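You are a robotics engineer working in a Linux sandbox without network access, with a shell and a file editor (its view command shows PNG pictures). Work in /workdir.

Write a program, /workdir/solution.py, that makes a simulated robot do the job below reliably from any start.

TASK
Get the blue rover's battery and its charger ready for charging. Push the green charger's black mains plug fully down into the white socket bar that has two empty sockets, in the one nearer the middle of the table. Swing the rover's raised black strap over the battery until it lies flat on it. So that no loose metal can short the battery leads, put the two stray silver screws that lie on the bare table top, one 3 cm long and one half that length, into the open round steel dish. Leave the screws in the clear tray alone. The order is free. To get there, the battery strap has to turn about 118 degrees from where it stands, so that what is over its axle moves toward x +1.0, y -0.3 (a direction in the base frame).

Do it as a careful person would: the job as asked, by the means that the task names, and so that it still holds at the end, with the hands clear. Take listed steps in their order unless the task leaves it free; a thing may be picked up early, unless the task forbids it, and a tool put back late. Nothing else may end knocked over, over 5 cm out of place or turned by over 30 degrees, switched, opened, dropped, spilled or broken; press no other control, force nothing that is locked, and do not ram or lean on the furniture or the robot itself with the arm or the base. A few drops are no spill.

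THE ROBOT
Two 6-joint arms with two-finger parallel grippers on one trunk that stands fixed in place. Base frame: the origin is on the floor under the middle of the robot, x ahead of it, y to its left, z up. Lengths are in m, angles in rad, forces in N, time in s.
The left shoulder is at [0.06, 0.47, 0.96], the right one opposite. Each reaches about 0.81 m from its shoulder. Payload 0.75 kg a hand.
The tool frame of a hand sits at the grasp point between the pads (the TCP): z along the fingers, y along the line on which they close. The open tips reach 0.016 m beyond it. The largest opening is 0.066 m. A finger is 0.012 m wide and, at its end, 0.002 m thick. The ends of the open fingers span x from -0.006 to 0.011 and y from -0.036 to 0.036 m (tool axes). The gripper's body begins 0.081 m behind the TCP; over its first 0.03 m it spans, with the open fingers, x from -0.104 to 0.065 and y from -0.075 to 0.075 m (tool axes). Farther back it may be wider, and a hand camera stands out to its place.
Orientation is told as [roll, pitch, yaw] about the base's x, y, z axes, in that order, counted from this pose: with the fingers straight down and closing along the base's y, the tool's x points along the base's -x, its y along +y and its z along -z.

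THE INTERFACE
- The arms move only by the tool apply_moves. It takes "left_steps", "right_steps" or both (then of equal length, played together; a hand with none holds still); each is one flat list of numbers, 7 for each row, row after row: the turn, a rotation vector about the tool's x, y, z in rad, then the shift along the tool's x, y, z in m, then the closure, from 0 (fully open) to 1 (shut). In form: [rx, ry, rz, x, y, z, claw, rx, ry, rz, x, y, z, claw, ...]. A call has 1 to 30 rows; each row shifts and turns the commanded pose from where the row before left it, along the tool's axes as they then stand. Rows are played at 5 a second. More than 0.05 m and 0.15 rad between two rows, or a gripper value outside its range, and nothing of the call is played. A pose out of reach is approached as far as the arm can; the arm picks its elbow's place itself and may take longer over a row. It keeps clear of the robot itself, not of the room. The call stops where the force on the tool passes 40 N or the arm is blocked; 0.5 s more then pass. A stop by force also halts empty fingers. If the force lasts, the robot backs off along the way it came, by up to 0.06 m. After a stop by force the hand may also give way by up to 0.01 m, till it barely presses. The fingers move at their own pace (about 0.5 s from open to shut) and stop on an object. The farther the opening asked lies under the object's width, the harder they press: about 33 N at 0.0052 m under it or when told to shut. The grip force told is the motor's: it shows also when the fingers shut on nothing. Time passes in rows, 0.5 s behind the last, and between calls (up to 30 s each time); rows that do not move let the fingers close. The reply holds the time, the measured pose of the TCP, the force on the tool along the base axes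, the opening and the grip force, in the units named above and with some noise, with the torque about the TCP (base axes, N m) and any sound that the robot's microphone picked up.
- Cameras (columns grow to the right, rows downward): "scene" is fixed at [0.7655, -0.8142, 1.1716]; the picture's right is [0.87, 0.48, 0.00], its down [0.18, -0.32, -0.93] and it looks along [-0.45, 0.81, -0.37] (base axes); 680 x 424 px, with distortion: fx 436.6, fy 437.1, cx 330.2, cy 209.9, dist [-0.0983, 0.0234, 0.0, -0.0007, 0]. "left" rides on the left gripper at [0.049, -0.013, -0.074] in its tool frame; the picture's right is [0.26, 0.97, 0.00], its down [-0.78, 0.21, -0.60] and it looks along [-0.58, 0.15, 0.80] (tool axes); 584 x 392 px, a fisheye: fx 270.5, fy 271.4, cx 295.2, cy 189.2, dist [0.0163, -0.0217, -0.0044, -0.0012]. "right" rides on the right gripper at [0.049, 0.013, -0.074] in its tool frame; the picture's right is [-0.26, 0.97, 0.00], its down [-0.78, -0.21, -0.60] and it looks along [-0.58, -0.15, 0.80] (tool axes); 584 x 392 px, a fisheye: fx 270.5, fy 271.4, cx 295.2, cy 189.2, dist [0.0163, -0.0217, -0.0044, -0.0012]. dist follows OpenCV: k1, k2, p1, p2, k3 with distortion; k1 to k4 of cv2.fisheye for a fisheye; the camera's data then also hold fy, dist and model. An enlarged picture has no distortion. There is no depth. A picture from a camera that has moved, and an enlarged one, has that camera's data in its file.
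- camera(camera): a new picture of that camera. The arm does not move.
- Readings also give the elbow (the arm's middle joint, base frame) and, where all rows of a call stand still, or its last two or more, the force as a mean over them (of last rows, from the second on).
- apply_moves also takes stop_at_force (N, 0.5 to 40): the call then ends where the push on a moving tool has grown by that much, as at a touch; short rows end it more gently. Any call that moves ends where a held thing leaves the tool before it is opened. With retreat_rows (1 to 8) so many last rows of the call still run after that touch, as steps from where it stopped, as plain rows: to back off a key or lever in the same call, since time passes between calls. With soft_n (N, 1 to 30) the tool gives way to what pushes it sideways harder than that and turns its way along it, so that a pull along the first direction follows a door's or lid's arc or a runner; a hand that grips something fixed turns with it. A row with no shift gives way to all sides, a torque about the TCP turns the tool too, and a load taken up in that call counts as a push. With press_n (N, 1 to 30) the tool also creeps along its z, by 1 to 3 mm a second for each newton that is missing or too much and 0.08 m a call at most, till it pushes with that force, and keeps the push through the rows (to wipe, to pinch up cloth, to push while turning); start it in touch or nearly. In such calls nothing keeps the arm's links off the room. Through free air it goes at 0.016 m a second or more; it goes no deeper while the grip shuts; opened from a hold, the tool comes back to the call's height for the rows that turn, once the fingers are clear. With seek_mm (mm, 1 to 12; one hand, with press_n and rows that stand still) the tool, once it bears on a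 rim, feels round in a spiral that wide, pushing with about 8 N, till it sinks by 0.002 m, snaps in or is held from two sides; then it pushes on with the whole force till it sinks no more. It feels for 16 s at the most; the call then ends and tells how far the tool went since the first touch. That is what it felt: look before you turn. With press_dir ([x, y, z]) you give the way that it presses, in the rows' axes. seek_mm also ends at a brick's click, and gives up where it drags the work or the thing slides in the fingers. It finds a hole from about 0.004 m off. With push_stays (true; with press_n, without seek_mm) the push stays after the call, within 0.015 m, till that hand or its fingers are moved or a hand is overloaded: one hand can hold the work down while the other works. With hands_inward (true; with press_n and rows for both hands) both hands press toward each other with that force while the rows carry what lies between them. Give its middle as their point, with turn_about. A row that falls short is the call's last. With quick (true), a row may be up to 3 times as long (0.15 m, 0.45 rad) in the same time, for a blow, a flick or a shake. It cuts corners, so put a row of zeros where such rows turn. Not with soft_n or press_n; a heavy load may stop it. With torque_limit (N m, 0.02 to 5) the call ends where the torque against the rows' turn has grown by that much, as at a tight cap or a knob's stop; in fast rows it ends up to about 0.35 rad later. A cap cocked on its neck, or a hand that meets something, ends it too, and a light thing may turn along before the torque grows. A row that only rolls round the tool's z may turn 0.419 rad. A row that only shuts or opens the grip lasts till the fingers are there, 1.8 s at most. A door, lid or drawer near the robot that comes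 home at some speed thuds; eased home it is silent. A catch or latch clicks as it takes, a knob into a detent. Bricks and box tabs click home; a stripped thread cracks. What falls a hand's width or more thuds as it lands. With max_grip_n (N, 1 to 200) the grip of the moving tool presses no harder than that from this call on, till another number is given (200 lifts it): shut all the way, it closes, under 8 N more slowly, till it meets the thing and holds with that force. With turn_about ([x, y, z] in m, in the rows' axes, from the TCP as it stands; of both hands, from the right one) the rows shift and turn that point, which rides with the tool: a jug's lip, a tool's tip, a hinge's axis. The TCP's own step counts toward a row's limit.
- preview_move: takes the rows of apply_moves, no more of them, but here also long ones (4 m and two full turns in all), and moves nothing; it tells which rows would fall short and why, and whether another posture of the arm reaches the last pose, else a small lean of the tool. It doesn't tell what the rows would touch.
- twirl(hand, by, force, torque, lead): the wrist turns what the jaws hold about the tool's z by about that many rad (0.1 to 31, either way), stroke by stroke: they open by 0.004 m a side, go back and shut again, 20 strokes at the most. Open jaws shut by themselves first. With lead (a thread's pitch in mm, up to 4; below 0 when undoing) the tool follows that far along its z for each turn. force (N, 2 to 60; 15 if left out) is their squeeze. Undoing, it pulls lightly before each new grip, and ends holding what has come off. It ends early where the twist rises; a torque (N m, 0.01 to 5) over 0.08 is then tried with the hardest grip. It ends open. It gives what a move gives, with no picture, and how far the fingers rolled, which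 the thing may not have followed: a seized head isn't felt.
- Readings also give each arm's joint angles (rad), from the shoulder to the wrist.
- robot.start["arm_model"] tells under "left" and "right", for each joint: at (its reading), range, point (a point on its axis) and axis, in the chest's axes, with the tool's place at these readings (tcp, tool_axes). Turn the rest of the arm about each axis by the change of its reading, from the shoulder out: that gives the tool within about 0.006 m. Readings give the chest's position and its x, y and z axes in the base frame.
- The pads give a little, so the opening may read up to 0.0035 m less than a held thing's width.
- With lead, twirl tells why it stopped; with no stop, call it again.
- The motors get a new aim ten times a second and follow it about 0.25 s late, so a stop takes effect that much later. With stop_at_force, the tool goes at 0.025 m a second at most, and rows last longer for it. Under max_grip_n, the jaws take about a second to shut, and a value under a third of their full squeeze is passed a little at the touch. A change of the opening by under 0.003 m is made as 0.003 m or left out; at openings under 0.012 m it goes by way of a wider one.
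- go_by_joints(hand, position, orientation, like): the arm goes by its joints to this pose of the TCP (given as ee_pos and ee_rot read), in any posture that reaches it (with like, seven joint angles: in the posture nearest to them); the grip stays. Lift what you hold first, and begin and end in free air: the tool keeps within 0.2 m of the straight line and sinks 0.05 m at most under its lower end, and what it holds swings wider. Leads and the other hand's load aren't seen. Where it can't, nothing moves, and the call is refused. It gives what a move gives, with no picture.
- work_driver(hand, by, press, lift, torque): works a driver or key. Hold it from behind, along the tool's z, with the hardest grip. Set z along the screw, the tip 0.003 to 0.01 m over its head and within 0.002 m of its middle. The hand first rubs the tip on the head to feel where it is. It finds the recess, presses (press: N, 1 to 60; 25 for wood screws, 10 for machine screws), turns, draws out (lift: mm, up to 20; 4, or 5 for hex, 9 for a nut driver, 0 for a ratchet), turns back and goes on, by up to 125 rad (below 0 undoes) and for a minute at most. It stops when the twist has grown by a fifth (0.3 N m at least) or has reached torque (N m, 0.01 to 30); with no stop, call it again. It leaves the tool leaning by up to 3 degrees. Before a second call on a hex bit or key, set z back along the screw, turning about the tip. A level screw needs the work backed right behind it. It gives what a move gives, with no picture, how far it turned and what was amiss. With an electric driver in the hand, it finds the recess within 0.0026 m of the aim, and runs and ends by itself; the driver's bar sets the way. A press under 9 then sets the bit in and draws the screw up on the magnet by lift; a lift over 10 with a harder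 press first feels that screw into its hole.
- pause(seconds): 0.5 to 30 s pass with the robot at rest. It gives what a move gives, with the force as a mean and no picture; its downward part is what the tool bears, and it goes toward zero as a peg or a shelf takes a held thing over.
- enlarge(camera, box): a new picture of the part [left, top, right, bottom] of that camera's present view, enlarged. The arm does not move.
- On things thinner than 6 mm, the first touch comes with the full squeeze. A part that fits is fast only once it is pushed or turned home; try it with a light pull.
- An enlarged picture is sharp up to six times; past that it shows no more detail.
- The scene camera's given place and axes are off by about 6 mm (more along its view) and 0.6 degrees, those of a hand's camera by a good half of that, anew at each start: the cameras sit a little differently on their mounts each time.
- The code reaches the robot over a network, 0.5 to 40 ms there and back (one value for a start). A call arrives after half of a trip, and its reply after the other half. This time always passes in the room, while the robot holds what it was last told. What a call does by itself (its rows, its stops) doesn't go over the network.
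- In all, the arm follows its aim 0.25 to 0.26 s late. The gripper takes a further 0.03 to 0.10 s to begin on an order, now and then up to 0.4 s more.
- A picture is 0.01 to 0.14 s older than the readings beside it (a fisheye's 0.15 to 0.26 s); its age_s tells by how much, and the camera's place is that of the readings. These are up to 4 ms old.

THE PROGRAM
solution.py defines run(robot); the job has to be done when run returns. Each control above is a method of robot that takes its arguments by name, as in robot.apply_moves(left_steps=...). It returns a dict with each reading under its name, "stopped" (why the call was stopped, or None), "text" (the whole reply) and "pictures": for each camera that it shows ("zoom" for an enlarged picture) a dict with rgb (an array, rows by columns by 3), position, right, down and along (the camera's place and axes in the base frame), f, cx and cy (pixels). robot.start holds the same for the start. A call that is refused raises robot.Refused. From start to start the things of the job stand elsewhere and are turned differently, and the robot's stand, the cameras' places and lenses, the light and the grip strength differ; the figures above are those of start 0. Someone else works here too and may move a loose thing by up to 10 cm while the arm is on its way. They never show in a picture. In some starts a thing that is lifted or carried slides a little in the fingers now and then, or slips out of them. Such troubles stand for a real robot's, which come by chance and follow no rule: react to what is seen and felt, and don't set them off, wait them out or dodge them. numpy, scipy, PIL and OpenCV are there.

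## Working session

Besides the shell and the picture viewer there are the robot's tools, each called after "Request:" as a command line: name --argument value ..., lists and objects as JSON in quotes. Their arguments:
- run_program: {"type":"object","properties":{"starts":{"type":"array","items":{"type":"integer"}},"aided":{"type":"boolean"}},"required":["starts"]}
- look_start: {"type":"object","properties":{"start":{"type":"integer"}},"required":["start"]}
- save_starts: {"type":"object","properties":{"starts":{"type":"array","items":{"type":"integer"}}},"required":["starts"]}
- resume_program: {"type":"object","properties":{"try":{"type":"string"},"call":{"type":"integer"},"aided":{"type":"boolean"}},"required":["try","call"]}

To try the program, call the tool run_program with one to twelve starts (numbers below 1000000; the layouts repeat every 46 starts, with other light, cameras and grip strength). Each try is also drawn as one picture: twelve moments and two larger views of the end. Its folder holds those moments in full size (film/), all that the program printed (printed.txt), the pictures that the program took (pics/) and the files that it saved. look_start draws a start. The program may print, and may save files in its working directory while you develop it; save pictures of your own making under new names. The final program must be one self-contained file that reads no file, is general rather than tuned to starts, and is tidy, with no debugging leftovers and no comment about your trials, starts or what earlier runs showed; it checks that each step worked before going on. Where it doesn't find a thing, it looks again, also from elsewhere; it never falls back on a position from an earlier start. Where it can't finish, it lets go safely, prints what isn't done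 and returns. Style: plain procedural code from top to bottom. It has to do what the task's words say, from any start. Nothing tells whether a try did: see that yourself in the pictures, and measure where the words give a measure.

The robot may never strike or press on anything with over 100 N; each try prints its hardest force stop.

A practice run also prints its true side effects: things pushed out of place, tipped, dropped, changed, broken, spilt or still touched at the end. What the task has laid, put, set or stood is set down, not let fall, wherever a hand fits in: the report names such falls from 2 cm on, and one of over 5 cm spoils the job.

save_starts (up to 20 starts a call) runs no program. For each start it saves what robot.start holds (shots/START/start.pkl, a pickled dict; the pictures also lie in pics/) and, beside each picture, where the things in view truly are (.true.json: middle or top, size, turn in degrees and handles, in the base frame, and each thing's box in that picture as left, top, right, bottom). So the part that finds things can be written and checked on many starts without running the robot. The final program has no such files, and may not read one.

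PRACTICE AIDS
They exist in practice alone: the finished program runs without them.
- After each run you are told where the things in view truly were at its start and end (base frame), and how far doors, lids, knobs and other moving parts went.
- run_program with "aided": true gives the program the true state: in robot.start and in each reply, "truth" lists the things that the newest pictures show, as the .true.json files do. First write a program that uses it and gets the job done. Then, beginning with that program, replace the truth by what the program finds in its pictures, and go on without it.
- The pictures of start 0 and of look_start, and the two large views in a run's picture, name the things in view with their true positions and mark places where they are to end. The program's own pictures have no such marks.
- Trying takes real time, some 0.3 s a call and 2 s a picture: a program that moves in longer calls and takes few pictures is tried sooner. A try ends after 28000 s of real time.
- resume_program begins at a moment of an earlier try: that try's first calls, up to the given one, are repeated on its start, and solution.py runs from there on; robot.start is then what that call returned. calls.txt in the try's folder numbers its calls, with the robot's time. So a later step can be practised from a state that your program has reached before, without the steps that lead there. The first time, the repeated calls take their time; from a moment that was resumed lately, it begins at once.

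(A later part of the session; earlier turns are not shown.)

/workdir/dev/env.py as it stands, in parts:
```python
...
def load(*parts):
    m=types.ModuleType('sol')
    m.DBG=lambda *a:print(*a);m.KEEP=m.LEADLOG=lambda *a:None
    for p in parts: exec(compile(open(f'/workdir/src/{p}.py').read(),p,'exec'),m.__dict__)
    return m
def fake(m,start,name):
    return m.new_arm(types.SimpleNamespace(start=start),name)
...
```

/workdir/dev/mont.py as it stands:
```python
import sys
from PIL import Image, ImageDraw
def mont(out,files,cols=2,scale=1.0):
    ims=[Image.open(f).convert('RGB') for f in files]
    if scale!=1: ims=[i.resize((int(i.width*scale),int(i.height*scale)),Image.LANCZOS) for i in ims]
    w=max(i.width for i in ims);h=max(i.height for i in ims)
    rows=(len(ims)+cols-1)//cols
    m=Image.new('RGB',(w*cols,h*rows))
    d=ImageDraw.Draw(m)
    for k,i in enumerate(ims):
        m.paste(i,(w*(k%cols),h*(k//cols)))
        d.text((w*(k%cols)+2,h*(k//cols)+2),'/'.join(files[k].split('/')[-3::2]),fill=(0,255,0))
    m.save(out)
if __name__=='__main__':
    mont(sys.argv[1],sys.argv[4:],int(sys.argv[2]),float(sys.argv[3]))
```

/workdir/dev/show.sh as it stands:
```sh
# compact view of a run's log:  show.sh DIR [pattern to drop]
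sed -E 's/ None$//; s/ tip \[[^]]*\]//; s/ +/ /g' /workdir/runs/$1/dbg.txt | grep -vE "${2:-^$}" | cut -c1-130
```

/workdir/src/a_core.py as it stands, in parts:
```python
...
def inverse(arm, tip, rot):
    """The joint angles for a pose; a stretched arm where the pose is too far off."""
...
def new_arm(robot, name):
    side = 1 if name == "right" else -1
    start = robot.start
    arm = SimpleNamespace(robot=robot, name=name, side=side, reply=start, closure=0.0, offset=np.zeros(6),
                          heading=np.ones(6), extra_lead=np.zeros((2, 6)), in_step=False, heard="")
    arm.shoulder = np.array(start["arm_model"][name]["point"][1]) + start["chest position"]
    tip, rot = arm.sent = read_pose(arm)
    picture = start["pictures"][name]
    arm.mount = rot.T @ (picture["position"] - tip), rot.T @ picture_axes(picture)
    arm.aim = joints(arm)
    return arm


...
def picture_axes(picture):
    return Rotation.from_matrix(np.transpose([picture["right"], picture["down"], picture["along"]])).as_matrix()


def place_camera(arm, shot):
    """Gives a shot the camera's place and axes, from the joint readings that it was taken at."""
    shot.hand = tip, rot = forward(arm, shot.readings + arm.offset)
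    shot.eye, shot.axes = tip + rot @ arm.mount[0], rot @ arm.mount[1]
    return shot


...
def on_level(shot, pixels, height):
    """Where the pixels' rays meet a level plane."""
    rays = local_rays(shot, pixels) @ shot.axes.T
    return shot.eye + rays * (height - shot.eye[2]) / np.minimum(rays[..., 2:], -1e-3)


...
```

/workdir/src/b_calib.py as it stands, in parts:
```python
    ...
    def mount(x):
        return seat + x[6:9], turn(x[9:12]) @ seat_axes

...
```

View /workdir/dev/a.png

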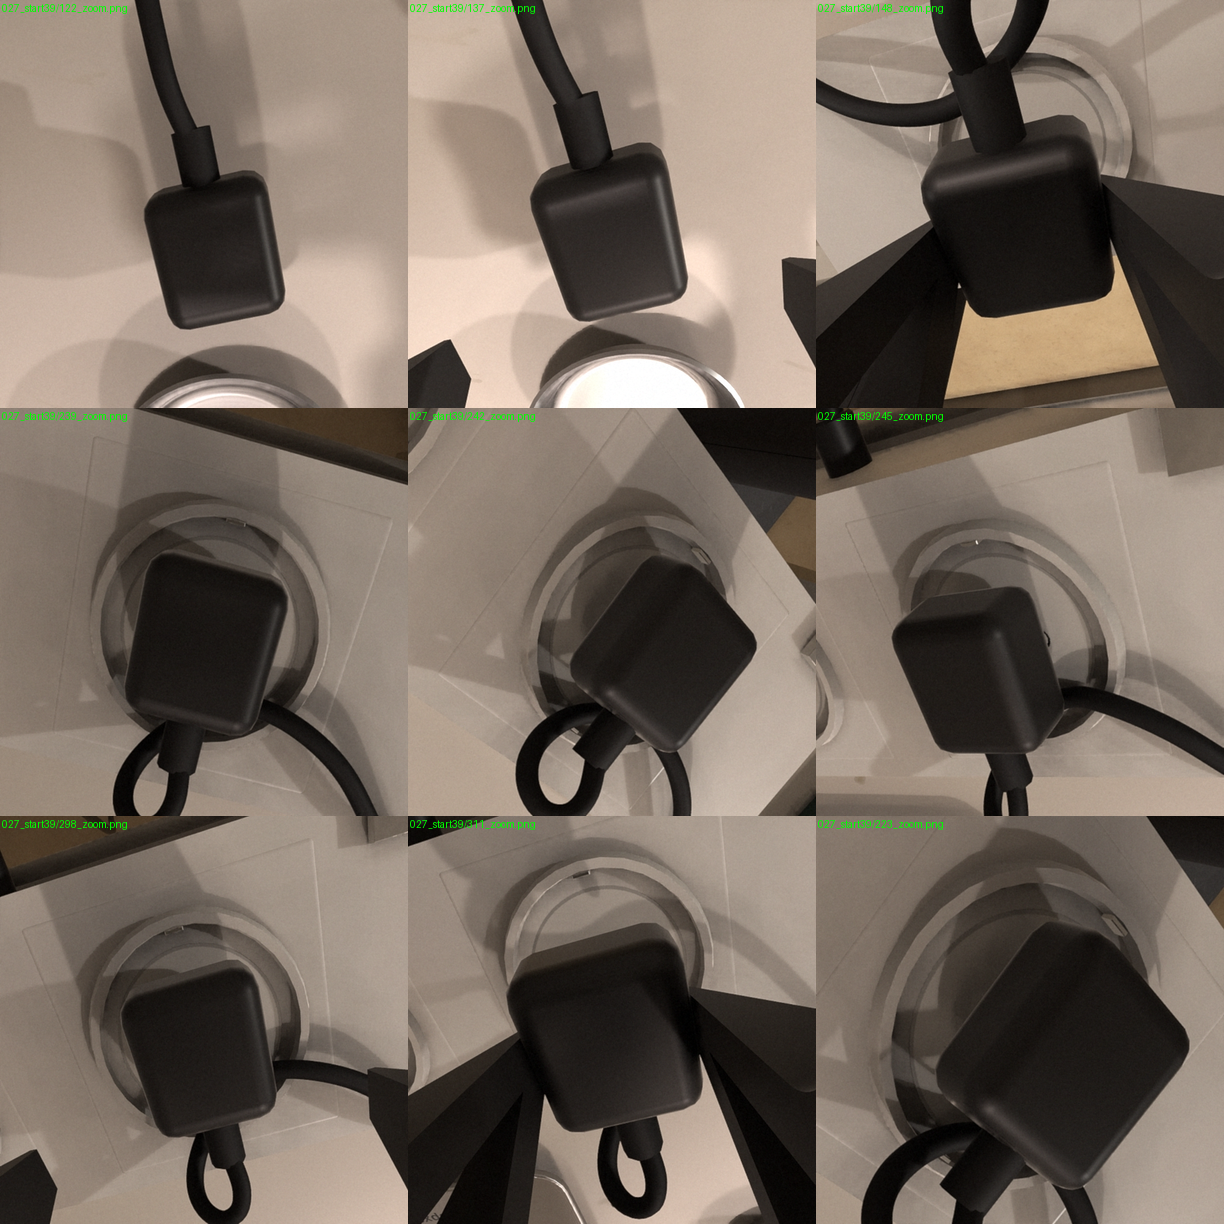

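```bash
cd /workdir && cat > dev/t24.py <<'E'
import json,glob,re,pickle,numpy as np,os
for s in range(30):
    th={}
    for c in ['scene','left','right']:
        for t in json.load(open(f'shots/{s}/pics/000_{c}.true.json'))['things']:
            th.setdefault(t['name'],t)
    p=th.get('battery charger plug'); k=th.get('socket')
    runs=sorted(glob.glob(f'runs/02[0-9]_start{s}/dbg.txt'))
    info=''
    for r in runs[-2:]:
        T=open(r).read()
        g=re.findall(r'plug grasp \[([^\]]*)\] \[([^\]]*)\]',T)
        info+=' | '+r[5:8]+' '+' '.join('%s>%s'%(a.split()[-1],b.split()[-1]) for a,b in g)+(' snap' if 'snap' in T else ' NOSNAP')
    print(s, None if not p else (np.round(np.array(p['centre'][:2])-k['centre'][:2],3).tolist() if k else p['centre'], round(p['yaw'])), info)
d=pickle.load(open('shots/0/start.pkl','rb'))
print(d['arm_model']['right']['range'])
E
python3 dev/t24.py
```

```text
0 ([0.114, 0.082], -20) 
1 ([0.149, 0.068], -173) 
2 ([0.128, 0.005], 48)  | 022 1.21>0.63 snap
3 ([0.128, -0.004], 118)  | 022 -0.17>0.35 snap
4 ([0.128, 0.062], 52)  | 022 1.1>0.36 1.15>0.36 snap
5 ([0.148, 0.033], -136) 
6 ([0.154, 0.084], -4)  | 022 2.06>0.34 1.84>0.34 snap
7 ([0.107, 0.064], -2) 
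8 ([0.098, 0.015], 15) 
9 ([0.112, 0.08], 104)  | 022 0.27>0.5 snap
10 ([0.14, 0.107], -101) 
11 ([0.122, 0.06], -39)  | 023 -0.4>-2.65 snap
12 ([0.124, 0.097], 85) 
13 ([0.216, 0.137], -100)  | 023 -2.13>0.4 snap
14 ([0.188, 0.139], -128)  | 023 -1.9>0.61 snap
15 ([0.122, 0.096], -167) 
16 ([0.118, -0.002], -164)  | 023 -1.5>0.48 snap
17 ([0.136, 0.068], -25)  | 023 2.47>0.43 snap
18 ([0.166, 0.162], 54)  | 020  NOSNAP | 021  NOSNAP
19 ([0.118, 0.05], 90)  | 023 0.45>0.5 snap
20 ([0.213, 0.117], 84)  | 024 0.64>0.78 snap
21 ([0.126, -0.014], 88)  | 024 0.26>0.35 0.26>0.35 0.26>0.35 snap
22 ([0.122, 0.103], -7)  | 024 2.27>0.5 snap
23 ([0.139, 0.094], -157)  | 024 -1.42>0.49 snap
24 ([0.128, 0.072], 134) 
25 ([0.19, 0.0], 96)  | 024 0.08>0.31 snap
26 ([0.118, 0.05], 90)  | 024 0.5>0.56 snap
27 ([0.117, 0.05], 90)  | 024 0.49>0.5 snap
28 ([0.129, 0.165], 180)  | 022 -0.76>0.61 snap
29 ([0.125, 0.101], -75)  | 024 0.36>-2.51 snap
[[-3.05433, 3.05433], [-1.81514, 1.22173], [0.0, 0.0], [0.03491, 3.10669], [-3.05433, 3.05433], [-1.8326, 2.19911], [-3.05433, 3.05433]]
```

```bash
cd /workdir && cat > dev/t25.py <<'E'
import sys,glob
from PIL import Image, ImageDraw
runs=sys.argv[1:]
W,H=300,220
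m=Image.new('RGB',(W*4,H*((len(runs)+1)//2)))
d=ImageDraw.Draw(m)
for k,r in enumerate(runs):
    f=sorted(glob.glob(f'/workdir/runs/{r}/film/*.png')+glob.glob(f'/workdir/runs/{r}/film/*.jpg'))
    if k==0: print([x.split('/')[-1] for x in f], Image.open(f[0]).size)
    for j,x in enumerate((f[0],f[11])):
        im=Image.open(x).convert('RGB'); s=im.width/680
        im=im.crop([int(v*s) for v in (180,215,460,420)]).resize((W,H),Image.LANCZOS)
        m.paste(im,(W*(2*(k%2)+j),H*(k//2)))
    d.text((W*2*(k%2)+2,H*(k//2)+2),r,fill=(0,255,0))
m.save('/workdir/dev/a.png')
E
python3 dev/t25.py 022_start6 023_start11 023_start17 024_start22 024_start29 026_start35 026_start39 026_start37 023_start13 026_start38
```

```text
['00_0s.png', '01_25s.png', '02_63s.png', '03_86s.png', '04_110s.png', '05_144s.png', '06_179s.png', '07_224s.png', '08_285s.png', '09_356s.png', '10_417s.png', '11_497s.png'] (640, 400)
```

View /workdir/dev/a.png

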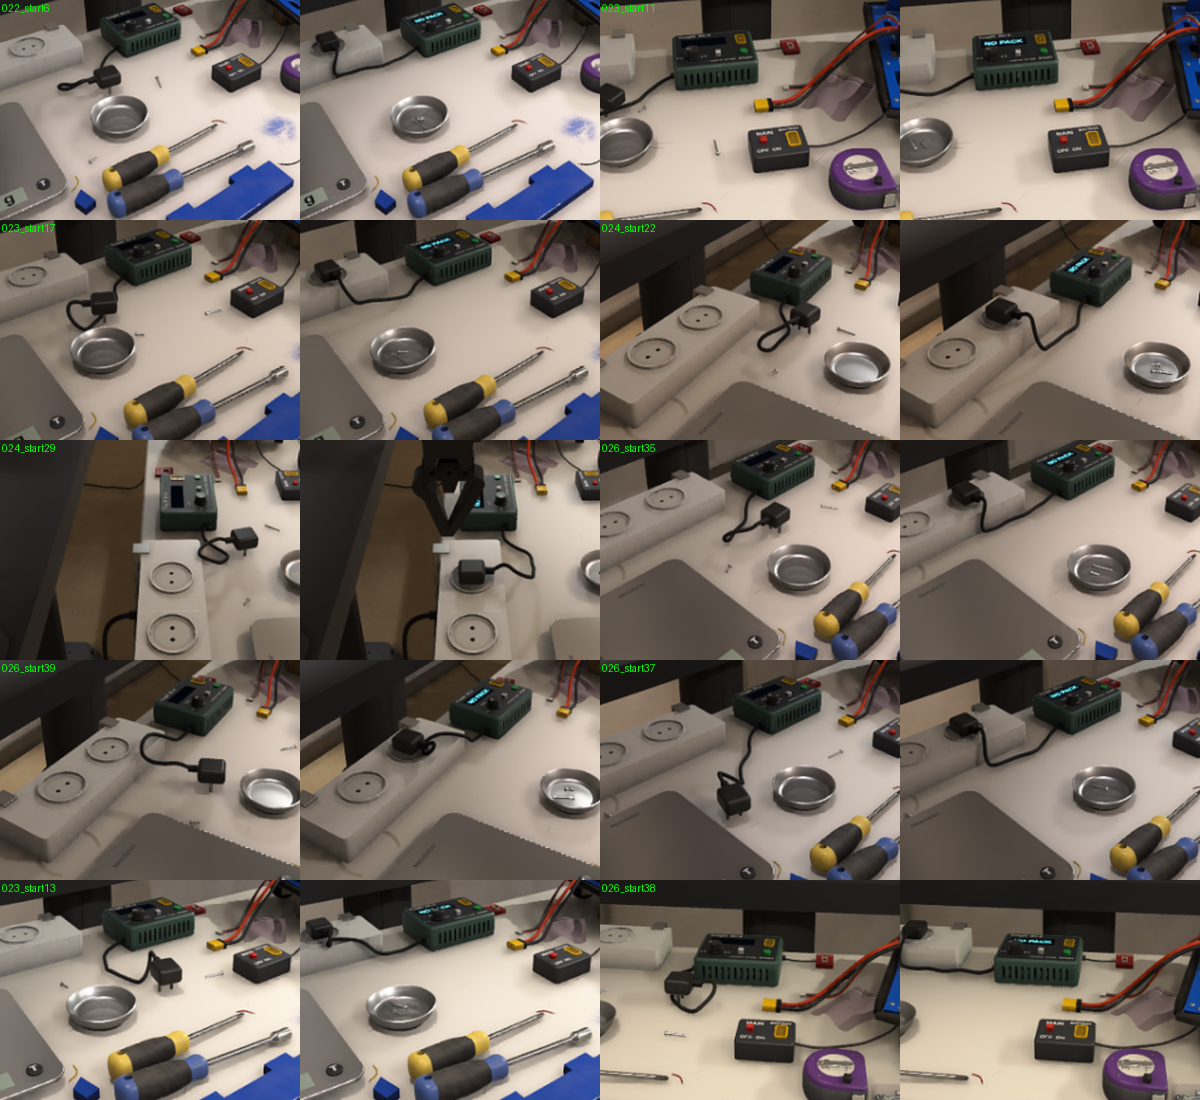

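```bash
cd /workdir && for r in 022_start4 022_start6 024_start21; do echo $r; grep -E "^[0-9]+ (plug|TROUBLE)" runs/$r/dbg.txt | cut -c1-150; done; echo; sh dev/show.sh 027_start37 '^[0-9]+ (over|push|above|in |refit|strap|level|sockets)' | cut -c1-140
```

```text
022_start4
105 plug [ 0.6559 -0.0089  0.762 ] [106.2  28.   21.9] 0.45
105 plug [ 0.6509 -0.0107  0.766 ] [104.4  25.9  26. ] 0.5833
114 plug [ 0.4766 -0.299   0.7712] [51.9 -0.3 -2.3] 0.9833
114 plug [ 0.4766 -0.299   0.7712] [51.7  0.5 -2. ] 0.9833
114 plug grasp [ 0.4   0.6   1.66 -0.05  0.87  1.1 ] [0.36 0.22 2.25 0.   0.67 0.36]
124 TROUBLE the plug slipped from the fingers
154 plug [ 0.4733 -0.2994  0.7713] [49.1  0.3 -2.2] 0.9833
154 plug [ 0.4733 -0.2993  0.7713] [49.  -0.  -2.5] 0.9833
154 plug grasp [ 0.41  0.59  1.69 -0.05  0.85  1.15] [0.36 0.22 2.25 0.   0.67 0.36]
250 TROUBLE the dish was not where it had been seen
022_start6
105 plug [ 0.5168 -0.2838  0.7721] [-5.  -0.1 -1.2] 0.9833
105 plug grasp [ 0.39  0.72  1.43 -0.02  1.    2.06] [0.33 0.25 2.21 0.   0.69 0.34]
119 TROUBLE the plug slipped from the fingers
139 plug [ 0.3222 -0.3278  0.774 ] [-85.3   8.8 -10.8] 0.2
139 plug [ 0.3124 -0.3295  0.7898] [-74.9 -54.7 -23.2] 0.2167
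148 plug [ 0.5173 -0.2694  0.7724] [13.5 -1.4 -4.3] 0.9667
148 plug [ 0.5172 -0.2694  0.7725] [13.6 -1.5 -5.1] 0.9667
148 plug grasp [ 0.45  0.73  1.41 -0.11  1.    1.84] [0.33 0.25 2.21 0.   0.69 0.34]
024_start21
107 plug [ 0.4799 -0.3783  0.7716] [87.6  0.1 -0.4] 1.0
107 plug grasp [ 0.22  0.55  1.75 -0.01  0.83  0.26] [ 0.35  0.23  2.23 -0.    0.68  0.35]
121 TROUBLE the plug slipped from the fingers
151 plug [ 0.4755 -0.3808  0.7713] [87.4 -0.1 -1.1] 0.9833
151 plug grasp [ 0.21  0.53  1.79 -0.    0.8   0.26] [0.35 0.23 2.23 0.   0.68 0.35]
166 TROUBLE the plug slipped from the fingers
196 plug [ 0.4749 -0.3809  0.7716] [86.7 -0.6 -1.1] 0.9833
196 plug grasp [0.21 0.53 1.79 0.01 0.8  0.26] [0.35 0.23 2.23 0.   0.68 0.35]

106 plug [ 0.3589 -0.0098 0.7671] [-90. 30.3 42.2] 0.35
106 plug [ 0.3578 -0.007 0.7587] [-92.9 12.3 54.9] 0.4667
115 plug [ 0.5595 -0.3963 0.7713] [-107.8 0.5 -2. ] 0.9667
115 plug [ 0.5595 -0.3963 0.7712] [-107.9 0.2 -2. ] 0.9667
115 plug grasp [ 0.14 0.76 1.34 0.02 1.07 -2.7 ] [0.33 0.24 2.22 0. 0.68 0.35]
199 dish [ 0.594 -0.297 0.763] 0.8245
208 screw long screw [ 0.5597 -0.1789 0.742 ] 78 0.6064 0.6352
208 grasp skew 0 pitch -2 roll 0 over -0.0555 [ 0.53 1.08 0.8 0.04 1.23 -0.85]
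215 screw long screw [ 0.5587 -0.1784 0.742 ] 78 0.768 0.768
222 touch 2.8 err [-0. -0.1 0.8] F [6.8, 3.0, 3.1] w 0.0129
223 touch 1.1 err [ 0. -0.2 1.1] F [-0.6, -0.2, 3.9] w 0.0129
224 touch 0.2 err [0.6 0.3 2.2] F [0.0, 0.2, 6.5] w 0.0129
225 touch 0.1 err [0.9 0.4 4.1] F [-25.4, -15.0, 8.3] w 0.0129
226 touch 0.1 err [1.2 0.5 6.1] F [-1.5, -1.9, 11.1] w 0.0133
227 true long screw [0.551, -0.168, 0.742] -97.0 3
228 soft err [0.6 1.6 5.7] F [-9.6, -4.9, 10.7] w 0.0051
229 shut 0.1 err [0.7 1.8 5.8] F [-9.2, -4.5, 9.9] w 0.0047
230 true long screw [0.551, -0.167, 0.742] -100.0 3
232 lifted err [1. 2.7 0.2] F [-2.3, -0.2, -8.1] w 0.0047
235 dish [ 0.592 -0.297 0.763] 0.6125
246 dish [ 0.594 -0.296 0.763] 0.8109
246 filled 169.5
255 screw long screw [ 0.6058 -0.3369 0.742 ] 198 0.2755 0.3086
264 screw short screw [ 0.6683 -0.0922 0.742 ] 198 0.0573 0.0145
273 screw short screw [ 0.476 -0.4337 0.742 ] 18 0.1625 0.1435
282 screw short screw [ 0.5541 -0.3162 0.742 ] 102 0.1396 0.2062
291 screw long screw [ 0.6513 -0.5366 0.742 ] 84 0.1412 0.1583
324 dish [ 0.594 -0.297 0.763] 0.7958
333 screw short screw [ 0.6504 -0.0965 0.742 ] 264 0.0642 0.0804
342 screw short screw [0.5195 0.0729 0.742 ] 66 0.0995 0.0708
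351 screw short screw [0.5139 0.0328 0.742 ] 78 0.1393 0.2547
360 screw short screw [ 0.4378 -0.5192 0.742 ] 6 0.4701 0.5132
360 grasp skew 0 pitch 0 roll 0 over -0.0154 [-0.13 0.51 1.97 0. 0.66 -0.23]
366 screw short screw [ 0.4368 -0.5192 0.742 ] 186 0.7255 0.7255
374 touch 2.9 err [-0. -1.5 0.9] F [4.2, -0.4, 5.7] w 0.0133
375 touch 0.5 err [-0.3 -1.3 0.5] F [1.3, -0.9, 4.4] w 0.0133
376 touch -0.9 err [ 0.2 -1.3 1.1] F [2.7, -1.4, 8.1] w 0.0133
377 touch -1.0 err [ 0.6 -1.4 3. ] F [4.4, -1.5, 14.0] w 0.0133
378 true short screw [0.436, -0.51, 0.742] -175.0 6
379 soft err [0.4 1.9 2.8] F [-0.4, 3.0, 12.7] w 0.0051
380 shut -1.3 err [0.8 1.9 2.7] F [3.7, 1.0, 16.4] w 0.0043
381 true short screw [0.436, -0.508, 0.742] -174.0 8
383 lifted err [ 0.6 0.9 -0.1] F [-2.7, 1.2, -10.1] w 0.0043
386 dish [ 0.593 -0.296 0.763] 0.5354
397 dish [ 0.594 -0.296 0.763] 0.8049
397 filled 250.8125
```

```bash
cd /workdir && ls runs/026_start37/pics | grep -v json | tr '\n' ' '
```

```text
000_left.png 000_right.png 000_scene.png 008_left.png 011_left.png 015_left.png 018_left.png 022_left.png 026_left.png 029_left.png 033_left.png 036_left.png 056_zoom.png 060_zoom.png 064_zoom.png 070_right.png 074_right.png 078_right.png 081_right.png 085_right.png 088_right.png 092_right.png 095_right.png 099_right.png 102_right.png 106_right.png 110_zoom.png 113_zoom.png 117_zoom.png 120_zoom.png 124_zoom.png 127_zoom.png 131_zoom.png 134_zoom.png 138_zoom.png 145_zoom.png 160_zoom.png 195_zoom.png 198_zoom.png 201_zoom.png 205_zoom.png 208_zoom.png 211_zoom.png 214_zoom.png 218_zoom.png 221_zoom.png 224_zoom.png 227_zoom.png 231_zoom.png 234_zoom.png 237_zoom.png 245_zoom.png 265_right.png 274_zoom.png 277_zoom.png 280_zoom.png 283_zoom.png 286_zoom.png 290_zoom.png 293_zoom.png 296_zoom.png 299_zoom.png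 302_zoom.png 306_zoom.png 309_zoom.png 312_zoom.png 315_zoom.png 318_zoom.png 322_zoom.png 325_zoom.png 328_zoom.png 331_zoom.png 334_zoom.png 337_zoom.png 341_zoom.png 344_zoom.png 347_zoom.png 350_zoom.png 353_zoom.png 357_zoom.png 360_zoom.png 363_zoom.png 366_zoom.png 369_zoom.png 373_zoom.png 376_zoom.png 379_zoom.png 382_zoom.png 385_zoom.png 388_zoom.png 391_zoom.png 395_zoom.png 398_zoom.png 404_zoom.png 425_zoom.png 428_zoom.png 431_zoom.png 434_zoom.png 437_zoom.png 440_zoom.png 444_zoom.png 447_zoom.png 450_zoom.png 453_zoom.png 456_zoom.png 459_zoom.png 462_zoom.png 465_zoom.png 469_zoom.png 472_zoom.png 475_zoom.png 478_zoom.png 481_zoom.png 484_zoom.png 487_zoom.png 490_zoom.png 494_zoom.png 497_zoom.png 500_zoom.png 503_zoom.png 506_zoom.png 509_zoom.png 512_zoom.png 515_zoom.png 519_zoom.png 522_zoom.png 525_zoom.png 528_zoom.png 531_zoom.png 534_zoom.png 537_zoom.png 540_zoom.png 544_zoom.png 547_zoom.png 550_zoom.png 553_zoom.png 556_zoom.png 559_zoom.png 562_zoom.png 565_zoom.png 568_zoom.png 572_zoom.png 575_zoom.png 578_zoom.png 581_zoom.png 584_zoom.png 587_zoom.png 590_zoom.png 593_zoom.png 596_zoom.png 599_zoom.png 603_zoom.png 606_zoom.png 609_zoom.png 612_zoom.png 615_zoom.png 618_zoom.png 621_zoom.png 624_zoom.png 627_zoom.png 631_zoom.png 634_zoom.png 637_zoom.png 640_zoom.png 
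```

```bash
cd /workdir && P=runs/026_start37/pics; python3 dev/mont.py dev/a.png 5 0.42 $P/{195,198,201,205,208,211,214,218,221,224,227,280,283,286,290,293,296,299,302,306,309,312,315,318,322}_zoom.png
```

```text
(no output)
```

View /workdir/dev/a.png

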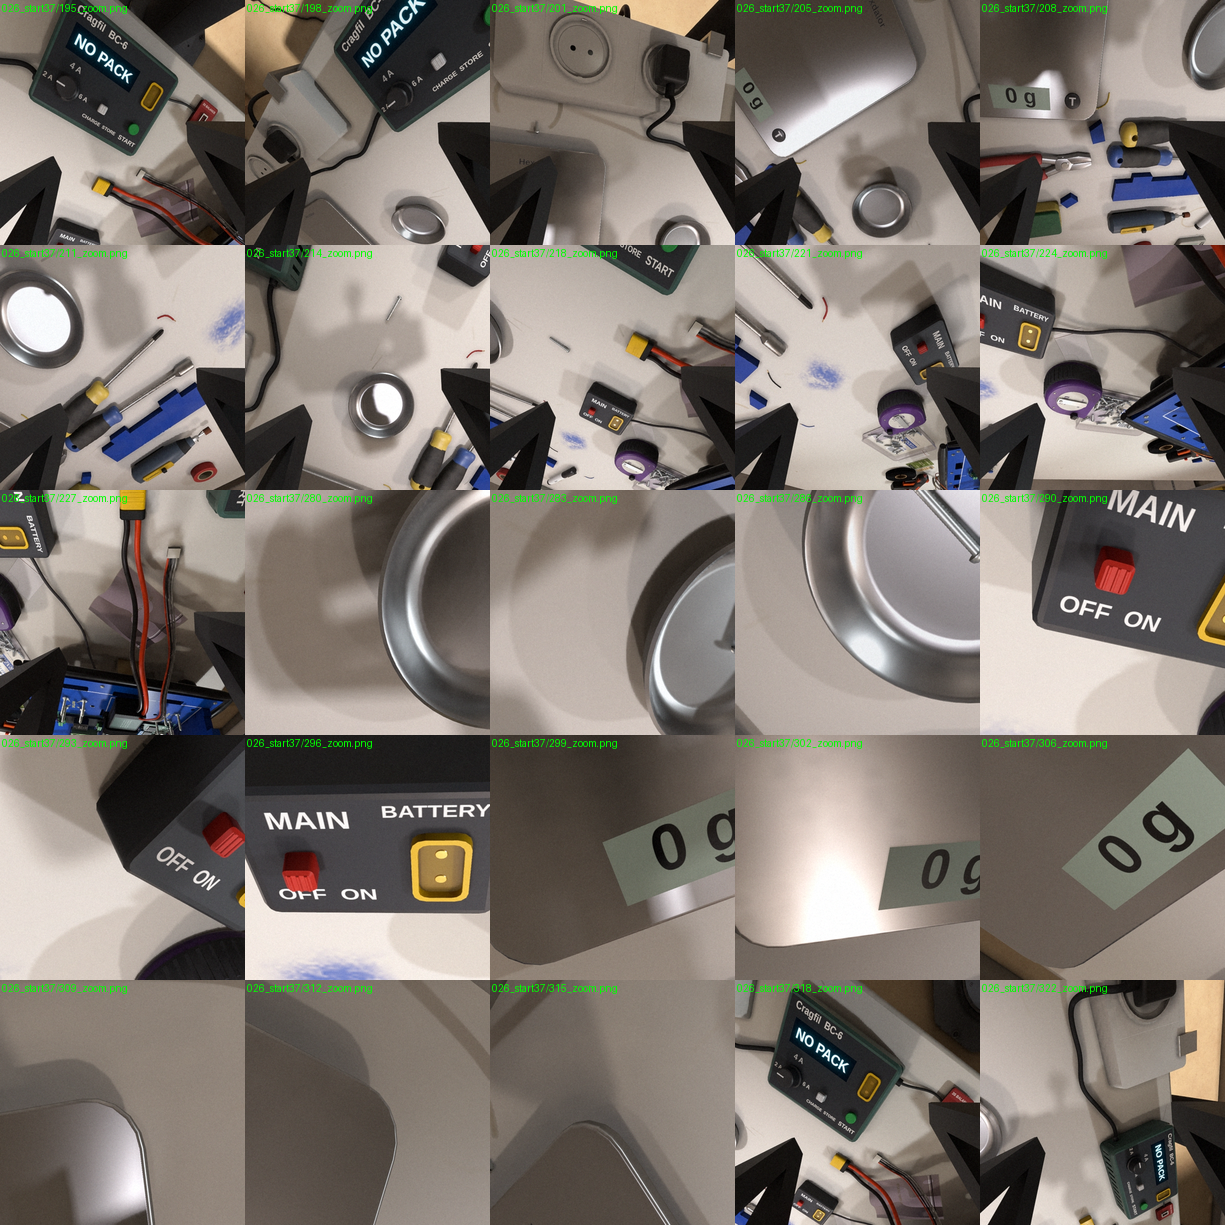

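```bash
cd /workdir && P=runs/026_start37/pics; python3 dev/mont.py dev/a.png 4 0.52 $P/{325,328,391,395,398,404,425,428,431,434,437,440}_zoom.png; sed -n 350,385p runs/026_start37/calls.txt | tr '\n' ';'
```

```text
350 568.9 s enlarge;351 571.4 s apply_moves;352 572.4 s pause;353 572.4 s enlarge;354 577.0 s apply_moves;355 578.0 s pause;356 578.0 s enlarge;357 581.5 s apply_moves;358 583.3 s apply_moves;359 584.2 s apply_moves;360 585.1 s apply_moves;361 586.1 s pause;362 586.1 s enlarge;363 588.7 s apply_moves;364 590.3 s apply_moves;365 591.4 s apply_moves;366 592.3 s apply_moves;367 593.2 s apply_moves;368 594.2 s apply_moves;369 594.9 s apply_moves;370 595.6 s apply_moves;371 596.3 s apply_moves;372 597.1 s apply_moves;373 599.4 s apply_moves;374 600.7 s apply_moves;375 602.4 s apply_moves;376 604.5 s apply_moves;377 606.2 s apply_moves;378 607.0 s go_by_joints;379 608.7 s apply_moves;380 610.2 s apply_moves;381 611.2 s pause;382 611.2 s enlarge;383 613.7 s apply_moves;384 614.7 s pause;385 614.7 s enlarge;
```

View /workdir/dev/a.png

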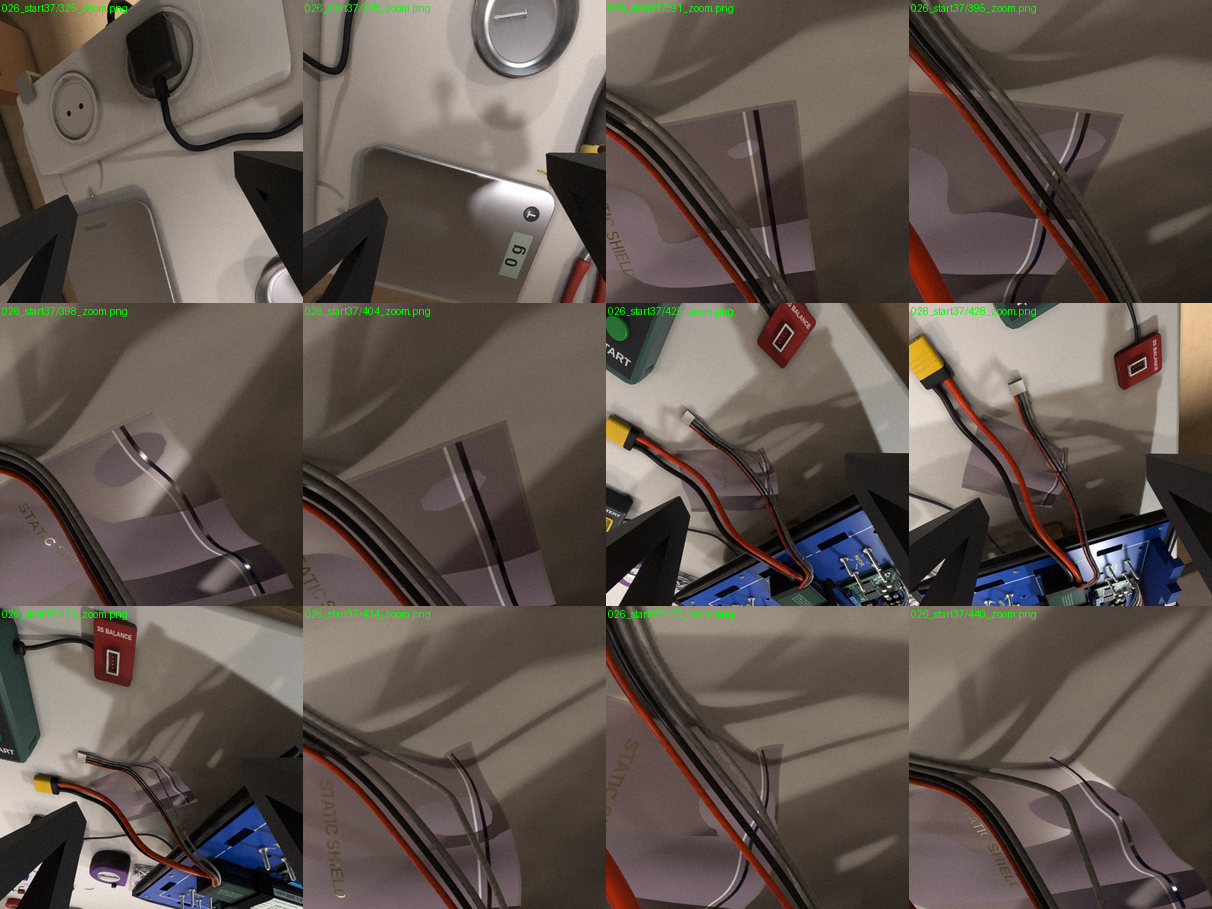

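```bash
cd /workdir && sed -n 1,16p src/d_strap.py; cat dev/env.py; ls runs/*/calls.pkl | wc -l; du -sh runs; df -h /workdir | tail -1; nproc; free -g | head -2; ls runs | tr '\n' ' '
```

```text
# ---------------------------------------------------------------- getting to know the bench

# Places to look at: x, y, height, the hand's twist and its sideways lean.
LEFT_TOUR = [(0.40, 0.10, 0.78, 0.3, 0.0), (0.55, 0.08, 0.78, -0.5, -0.2), (0.55, 0.20, 0.84, 1.0, 0.25),
             (0.55, 0.32, 0.84, 1.5, -0.2), (0.42, 0.34, 0.84, 0.5, 0.3), (0.45, 0.28, 0.88, -0.6, -0.3),
             (0.62, 0.28, 0.85, -1.1, 0.2), (0.58, 0.50, 0.84, 0.0, -0.25), (0.50, 0.27, 0.84, 0.3, 0.0)]
RIGHT_TOUR = [(0.42, -0.10, 0.74, 0.0, 0.25), (0.42, -0.26, 0.74, -1.0, -0.2), (0.42, -0.42, 0.74, 0.2, 0.3),
              (0.56, -0.42, 0.74, 1.2, -0.25), (0.70, -0.42, 0.74, 0.3, 0.2), (0.70, -0.26, 0.74, -0.7, 0.0),
              (0.56, -0.26, 0.74, -1.3, 0.3), (0.56, -0.10, 0.74, 0.0, -0.3), (0.70, -0.10, 0.74, 0.7, 0.2),
              (0.66, 0.04, 0.74, 0.0, 0.0), (0.52, 0.04, 0.74, 1.0, 0.2)]
# Twists and sideways leans from which to look at one place.
AROUND = [(0.0, 0.0), (0.5, 0.45), (-0.5, -0.45)]


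import sys,pickle,time,glob,os,types
sys.path.insert(0,'/workdir/dev')
import numpy as np
np.set_printoptions(linewidth=200,suppress=True,precision=2)
def load(*parts):
    m=types.ModuleType('sol')
    m.DBG=lambda *a:print(*a);m.KEEP=m.LEADLOG=lambda *a:None
    for p in parts: exec(compile(open(f'/workdir/src/{p}.py').read(),p,'exec'),m.__dict__)
    return m
def fake(m,start,name):
    return m.new_arm(types.SimpleNamespace(start=start),name)
def gauge(m,T,sock):
    """maps true points into the arm's frame, by a yaw about the shoulder"""
    sh=T['right'].shoulder;t=np.array(T['truth']['socket']['centre'])
    R=m.turn(m.UP*(m.heading_of(sock-sh)-m.heading_of(t-sh)))
    return lambda p:sh+R@(np.array(p)-sh)
60
5.4G	runs
/dev/vda        252G  6.9G   75G   9% /
2
               total        used        free      shared  buff/cache   available
Mem:               3           0           3           0           0           3
003_start0 005_start0 005_start1 005_start2 006_start0 006_start5 007_start0 007_start1 007_start13 007_start28 007_start3 007_start4 007_start5 007_start8 008_start0 008_start3 009_start0 009_start1 009_start13 009_start28 010_start0 010_start1 011_start0 011_start1 012_start0 013_start0 013_start1 013_start15 014_start1 014_start12 014_start24 014_start8 015_start10 015_start18 015_start24 015_start28 015_start5 015_start7 016_start28 017_start28 018_start18 019_start18 020_start18 021_start18 022_start2 022_start28 022_start3 022_start4 022_start6 022_start9 023_start11 023_start13 023_start14 023_start16 023_start17 023_start19 024_start20 024_start21 024_start22 024_start23 024_start25 024_start26 024_start27 024_start29 025_start30 025_start31 025_start32 025_start33 025_start34 026_start35 026_start36 026_start37 026_start38 026_start39 027_start30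 027_start37 027_start39 
```

```bash
cd /workdir && cat > dev/t26.py <<'E'
# all screws' true start places relative to the socket, and the scale's place
import json,glob,pickle,numpy as np,re
rows={}
for s in range(30):
    th={}
    for c in ['scene','left','right']:
        for t in json.load(open(f'shots/{s}/pics/000_{c}.true.json'))['things']:
            th.setdefault(t['name'],t)
    rows[s]=th
for f in sorted(glob.glob('runs/0[12]*/calls.pkl')):
    s=int(re.search(r'start(\d+)',f)[1])
    if s in rows and all(n in rows[s] for n in('long screw','short screw','socket')): continue
    start,log,truth,kept,lead=pickle.load(open(f,'rb'))
    th=rows.setdefault(s,{})
    for t in start.get('truth',[]): th.setdefault(t['name'],t)
    for n,k,r in log:
        for t in r.get('truth',[]) or []: th.setdefault(t['name'],t)
    del start,log,kept
for s,th in sorted(rows.items()):
    print(s,*[f"{n}:{np.round(th[n]['centre'][:2],3).tolist()}" if n in th else n+':-' for n in('socket','long screw','short screw','kitchen scale')])
print(th.get('kitchen scale'))
pickle.dump(rows,open('dev/rows.pkl','wb'))
E
python3 dev/t26.py
```

```text
0 socket:[0.402, -0.31] long screw:[0.581, -0.152] short screw:[0.492, -0.411] kitchen scale:-
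1 socket:[0.402, -0.31] long screw:[0.609, -0.078] short screw:[0.552, -0.317] kitchen scale:-
2 socket:[0.352, -0.26] long screw:[0.528, -0.125] short screw:[0.532, -0.286] kitchen scale:-
3 socket:[0.352, -0.36] long screw:[0.54, -0.081] short screw:[0.548, -0.382] kitchen scale:-
4 socket:[0.352, -0.36] long screw:[0.615, -0.144] short screw:[0.572, -0.4] kitchen scale:[0.57, -0.505]
5 socket:[0.352, -0.31] long screw:[0.63, -0.076] short screw:[0.592, -0.352] kitchen scale:-
6 socket:[0.352, -0.36] long screw:[0.535, -0.19] short screw:[0.637, -0.37] kitchen scale:-
7 socket:[0.352, -0.31] long screw:[0.521, -0.081] short screw:[0.496, -0.193] kitchen scale:[0.57, -0.455]
8 socket:[0.352, -0.21] long screw:[0.559, 0.009] short screw:[0.42, -0.283] kitchen scale:-
9 socket:[0.352, -0.31] long screw:[0.618, -0.096] short screw:[0.491, -0.284] kitchen scale:[0.57, -0.455]
10 socket:[0.352, -0.31] long screw:[0.625, -0.167] short screw:[0.52, -0.281] kitchen scale:[0.57, -0.455]
11 socket:[0.352, -0.31] long screw:[0.574, -0.101] short screw:[0.474, -0.204] kitchen scale:[0.57, -0.455]
12 socket:[0.402, -0.31] long screw:[0.672, -0.165] short screw:[0.612, -0.317] kitchen scale:-
13 socket:[0.352, -0.26] long screw:[0.573, -0.038] short screw:[0.48, -0.24] kitchen scale:[0.57, -0.405]
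14 socket:[0.352, -0.26] long screw:[0.548, -0.076] short screw:[0.441, -0.358] kitchen scale:[0.57, -0.405]
15 socket:[0.402, -0.31] long screw:[0.65, -0.133] short screw:[0.67, -0.335] kitchen scale:-
16 socket:[0.352, -0.31] long screw:[0.559, -0.152] short screw:[0.519, -0.275] kitchen scale:-
17 socket:[0.402, -0.31] long screw:[0.629, -0.092] short screw:[0.606, -0.22] kitchen scale:[0.62, -0.455]
18 socket:[0.352, -0.31] long screw:[0.57, -0.094] short screw:[0.42, -0.377] kitchen scale:-
19 socket:[0.352, -0.31] long screw:[0.548, -0.178] short screw:[0.471, -0.207] kitchen scale:[0.57, -0.455]
20 socket:[0.352, -0.31] long screw:[0.62, -0.167] short screw:[0.475, -0.328] kitchen scale:-
21 socket:[0.352, -0.36] long screw:[0.56, -0.172] short screw:[0.566, -0.376] kitchen scale:-
22 socket:[0.352, -0.31] long screw:[0.532, -0.176] short screw:[0.484, -0.323] kitchen scale:-
23 socket:[0.352, -0.31] long screw:[0.565, -0.185] short screw:[0.514, -0.274] kitchen scale:[0.57, -0.455]
24 socket:[0.352, -0.31] long screw:[0.63, -0.155] short screw:[0.412, -0.376] kitchen scale:-
25 socket:[0.402, -0.36] long screw:[0.595, -0.161] short screw:[0.55, -0.366] kitchen scale:-
26 socket:[0.402, -0.26] long screw:[0.611, -0.112] short screw:[0.476, -0.354] kitchen scale:-
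27 socket:[0.352, -0.31] long screw:[0.57, -0.118] short screw:[0.48, -0.35] kitchen scale:-
28 socket:[0.352, -0.31] long screw:[0.582, -0.147] short screw:[0.522, -0.289] kitchen scale:-
29 socket:[0.352, -0.26] long screw:[0.541, -0.094] short screw:[0.466, -0.275] kitchen scale:-
30 socket:[0.352, -0.36] long screw:[0.514, -0.149] short screw:[0.511, -0.349] kitchen scale:[0.57, -0.505]
37 socket:[0.352, -0.36] long screw:[0.551, -0.168] short screw:[0.436, -0.51] kitchen scale:[0.57, -0.505]
39 socket:[0.352, -0.31] long screw:[0.574, -0.111] short screw:[0.518, -0.348] kitchen scale:[0.57, -0.455]
{'name': 'kitchen scale', 'centre': [0.57, -0.455, 0.749], 'size': [0.17, 0.22, 0.018], 'yaw': 90.0, 'tilt': 0, 'foot_top_z': [0.74, 0.758]}
```

```bash
cd /workdir && cat > dev/t27.py <<'E'
# collects the close looks at screw candidates, as top views, with labels
from env import *
import re
m=load('a_core','b_calib','c_find')
m.DBG=lambda *a:None
os.makedirs('/workdir/dev/cl',exist_ok=True)
for f in sorted(glob.glob('/workdir/runs/0*/calls.pkl')):
    name=f.split('/')[-2]
    if os.path.exists(f'/workdir/dev/cl/{name}.pkl'): continue
    try: start,log,truth,kept,lead=pickle.load(open(f,'rb'))
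    except Exception as e: print(name,'skip',e); continue
    out=[]
    for k in kept:
        if k[0]=='screw' and len(k[2])>1:
            _,n,shots,middle,half,best=k
            th={t['name']:t for t in start.get('truth',[])}
            for _,_,r in log[:n]:
                for t in r.get('truth',[]) or []: th[t['name']]=t
            d={s:np.linalg.norm(np.array(th[s]['centre'])[:2]-middle[:2]) for s in m.SCREWS if s in th}
            lab=min(d,key=d.get) if d and min(d.values())<0.026 else None
            out.append(dict(run=name,n=n,shots=shots,middle=middle,label=lab,aided=bool(th)))
    if out: pickle.dump(out,open(f'/workdir/dev/cl/{name}.pkl','wb'))
    print(name,[(o['label'] or '-')[:1] for o in out])
    del start,log,kept
E
cd dev && python3 t27.py 2>&1 | grep -v '\[\]' | cut -c1-150
```

```text
007_start0 skip not enough values to unpack (expected 5, got 3)
007_start1 skip not enough values to unpack (expected 5, got 3)
007_start13 skip not enough values to unpack (expected 5, got 3)
007_start28 skip not enough values to unpack (expected 5, got 3)
007_start3 skip not enough values to unpack (expected 5, got 3)
007_start4 skip not enough values to unpack (expected 5, got 3)
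007_start5 skip not enough values to unpack (expected 5, got 3)
007_start8 skip not enough values to unpack (expected 5, got 3)
008_start0 skip not enough values to unpack (expected 5, got 4)
008_start3 skip not enough values to unpack (expected 5, got 4)
Traceback (most recent call last):
  File "/workdir/dev/t27.py", line 19, in <module>
    d={s:np.linalg.norm(np.array(th[s]['centre'])[:2]-middle[:2]) for s in m.SCREWS if s in th}
                        ~~~~~~~~~~~~~~~~~~~~~~~~~~~~~^~~~~~~~~~~
TypeError: unsupported operand type(s) for -: 'float' and 'types.SimpleNamespace'
```

```bash
cd /workdir/dev && python3 - <<'E'
s=open('t27.py').read()
s=s.replace("if k[0]=='screw' and len(k[2])>1:","if k[0]=='screw' and len(k)==6 and isinstance(k[3],np.ndarray) and len(k[2])>1:").replace("runs/0*/calls","runs/0[12]*/calls")
open('t27.py','w').write(s)
E
python3 t27.py 2>&1 | grep -v '\[\]' | cut -c1-150; du -sh cl
```

```text
011_start0 ['l', '-', '-', 's']
011_start1 ['s', 'l', 'l', '-', '-']
013_start0 ['l', '-', '-', '-', '-', 's']
013_start1 ['s', 'l', 'l', 'l', 'l', '-', 'l', '-', '-', '-', '-', '-', '-', '-', '-', '-', '-', '-', '-', '-', '-', 'l', 'l', 'l']
013_start15 ['s', 'l', 'l', 'l']
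014_start1 ['s', 'l']
014_start12 ['s', 'l']
014_start24 ['l', '-', 'l', '-', '-', 's', 's', 's', 's', '-', '-', 's', '-', '-', '-', '-', '-', '-', 's', '-', '-', '-', '-', '-', '-', 's', '-', '-
014_start8 ['l', 's']
015_start10 ['s', '-']
015_start18 ['l', 'l', 'l', '-', '-', '-', '-', 'l', 's']
015_start24 ['l', 'l', '-', '-', 's']
015_start28 ['s', 'l']
015_start5 ['s', 'l']
015_start7 ['s', 'l']
019_start18 ['l', 'l', 'l', 'l', 'l', 'l', 'l', 'l', 'l', 'l', 'l', 'l', 'l', 'l', 'l', 'l', 'l', 'l', 'l', 'l', 'l', 'l', 'l', 'l']
020_start18 ['l', 'l', 'l', 'l', 'l', 'l', 'l', 'l', 'l', 'l', 'l', 'l', 'l', 'l', 'l', 'l', 'l', 'l', 'l', 'l', 'l', 'l', 'l', 'l']
021_start18 ['l']
022_start2 ['s', 's', '-', '-', '-', '-', 'l']
022_start28 ['s', 'l']
022_start3 ['s', 'l']
022_start4 ['s', 's', '-', '-', 'l']
022_start6 ['s', 'l']
022_start9 ['l', 's']
023_start11 ['s', 'l']
023_start13 ['l', 's']
023_start14 ['l', '-', 'l', 's']
023_start16 ['s', 'l']
023_start17 ['s', 'l']
023_start19 ['s', 'l']
024_start20 ['s', 'l']
024_start21 ['s', 'l']
024_start22 ['s', 'l']
024_start23 ['l', 's']
024_start25 ['s', 'l']
024_start26 ['s', '-']
024_start27 ['l', 's']
024_start29 ['l', '-', '-', '-', 's']
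027_start30 ['s', '-', 'l']
027_start37 ['l', '-', '-', '-', '-', '-', '-', '-', '-', 's']
027_start39 ['s', 'l']
657M	cl
```

```bash
cd /workdir && cat runs/026_start37/pics/391_zoom.json; echo; cat > dev/t28.py <<'E'
# rebuilds the shots of a clean try from its pictures, with the calibration of a logged try of the same start
from env import *
import json
from PIL import Image
m=load('a_core','b_calib','c_find'); m.DBG=lambda *a:None
start,log,truth,kept,lead=pickle.load(open('/workdir/runs/027_start37/calls.pkl','rb'))
arm=[k for k in kept if k[0]=='tour'][0][3]
raw=fake(m,start,'right')
def shot(f):
    j=json.load(open(f.replace('.png','.json')))
    axes=m.picture_axes(j); rot=axes@raw.mount[1].T; tip=np.array(j['position'])-rot@raw.mount[0]
    s=m.SimpleNamespace(rgb=np.array(Image.open(f).convert('RGB')),focal=np.array([j['f'],j.get('fy',j['f'])]),centre=np.array([j['cx'],j['cy']]),dist=None,readings=m.inverse(raw,tip,rot),opening=0.066)
    return m.place_camera(arm,s)
P='/workdir/runs/026_start37/pics/'
files=sorted(glob.glob(P+'*_zoom.png'))
files=[f for f in files if int(f.split('/')[-1][:3])>=280]
shots=[shot(f) for f in files]
out=[];k=0
while k<len(shots)-2:
    g=shots[k:k+3]
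    c=[m.on_level(s,np.array(s.rgb.shape[1::-1])/2,m.TABLE+0.002) for s in g]
    if all(s.focal[0]>900 for s in g) and np.ptp(c,axis=0).max()<0.012:
        out.append(dict(run='026_start37',n=int(files[k].split('/')[-1][:3]),shots=g,middle=np.mean(c,axis=0),label=None,aided=False)); k+=3
        print(out[-1]['n'],out[-1]['middle']*1000)
    else: k+=1
pickle.dump(out,open('/workdir/dev/cl/026_start37.pkl','wb'))
E
cd dev && python3 t28.py
```

```text
{"position": [0.3704, -0.0126, 0.914], "right": [-0.5791, 0.8064, 0.1202], "down": [0.6148, 0.3351, 0.7141], "along": [0.5354, 0.4874, -0.6897], "f": 1198.1, "cx": 303.0, "cy": 708.7, "age_s": 0.176}
280 [ 601.31 -345.13  742.  ]
290 [651.35 -92.56 742.  ]
299 [ 656.96 -548.98  742.  ]
309 [ 466.15 -437.02  742.  ]
353 [651.04 -92.37 742.  ]
363 [ 653.99 -500.39  742.  ]
373 [506.42  52.66 742.  ]
382 [506.69  32.61 742.  ]
391 [451.39  48.96 742.  ]
434 [445.8   41.49 742.  ]
444 [432.25 105.03 742.  ]
453 [483.89 -34.04 742.  ]
462 [455.31 -42.71 742.  ]
472 [ 411.98 -110.28  742.  ]
515 [ 602.17 -345.15  742.  ]
525 [650.93 -92.33 742.  ]
534 [ 655.6  -549.75  742.  ]
544 [455.67 -43.04 742.  ]
553 [ 742.02 -203.06  742.  ]
596 [646.41 -92.28 742.  ]
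606 [ 480.79 -535.63  742.  ]
615 [483.45 -34.87 742.  ]
624 [ 459.42 -486.56  742.  ]
634 [ 412.41 -108.24  742.  ]
```

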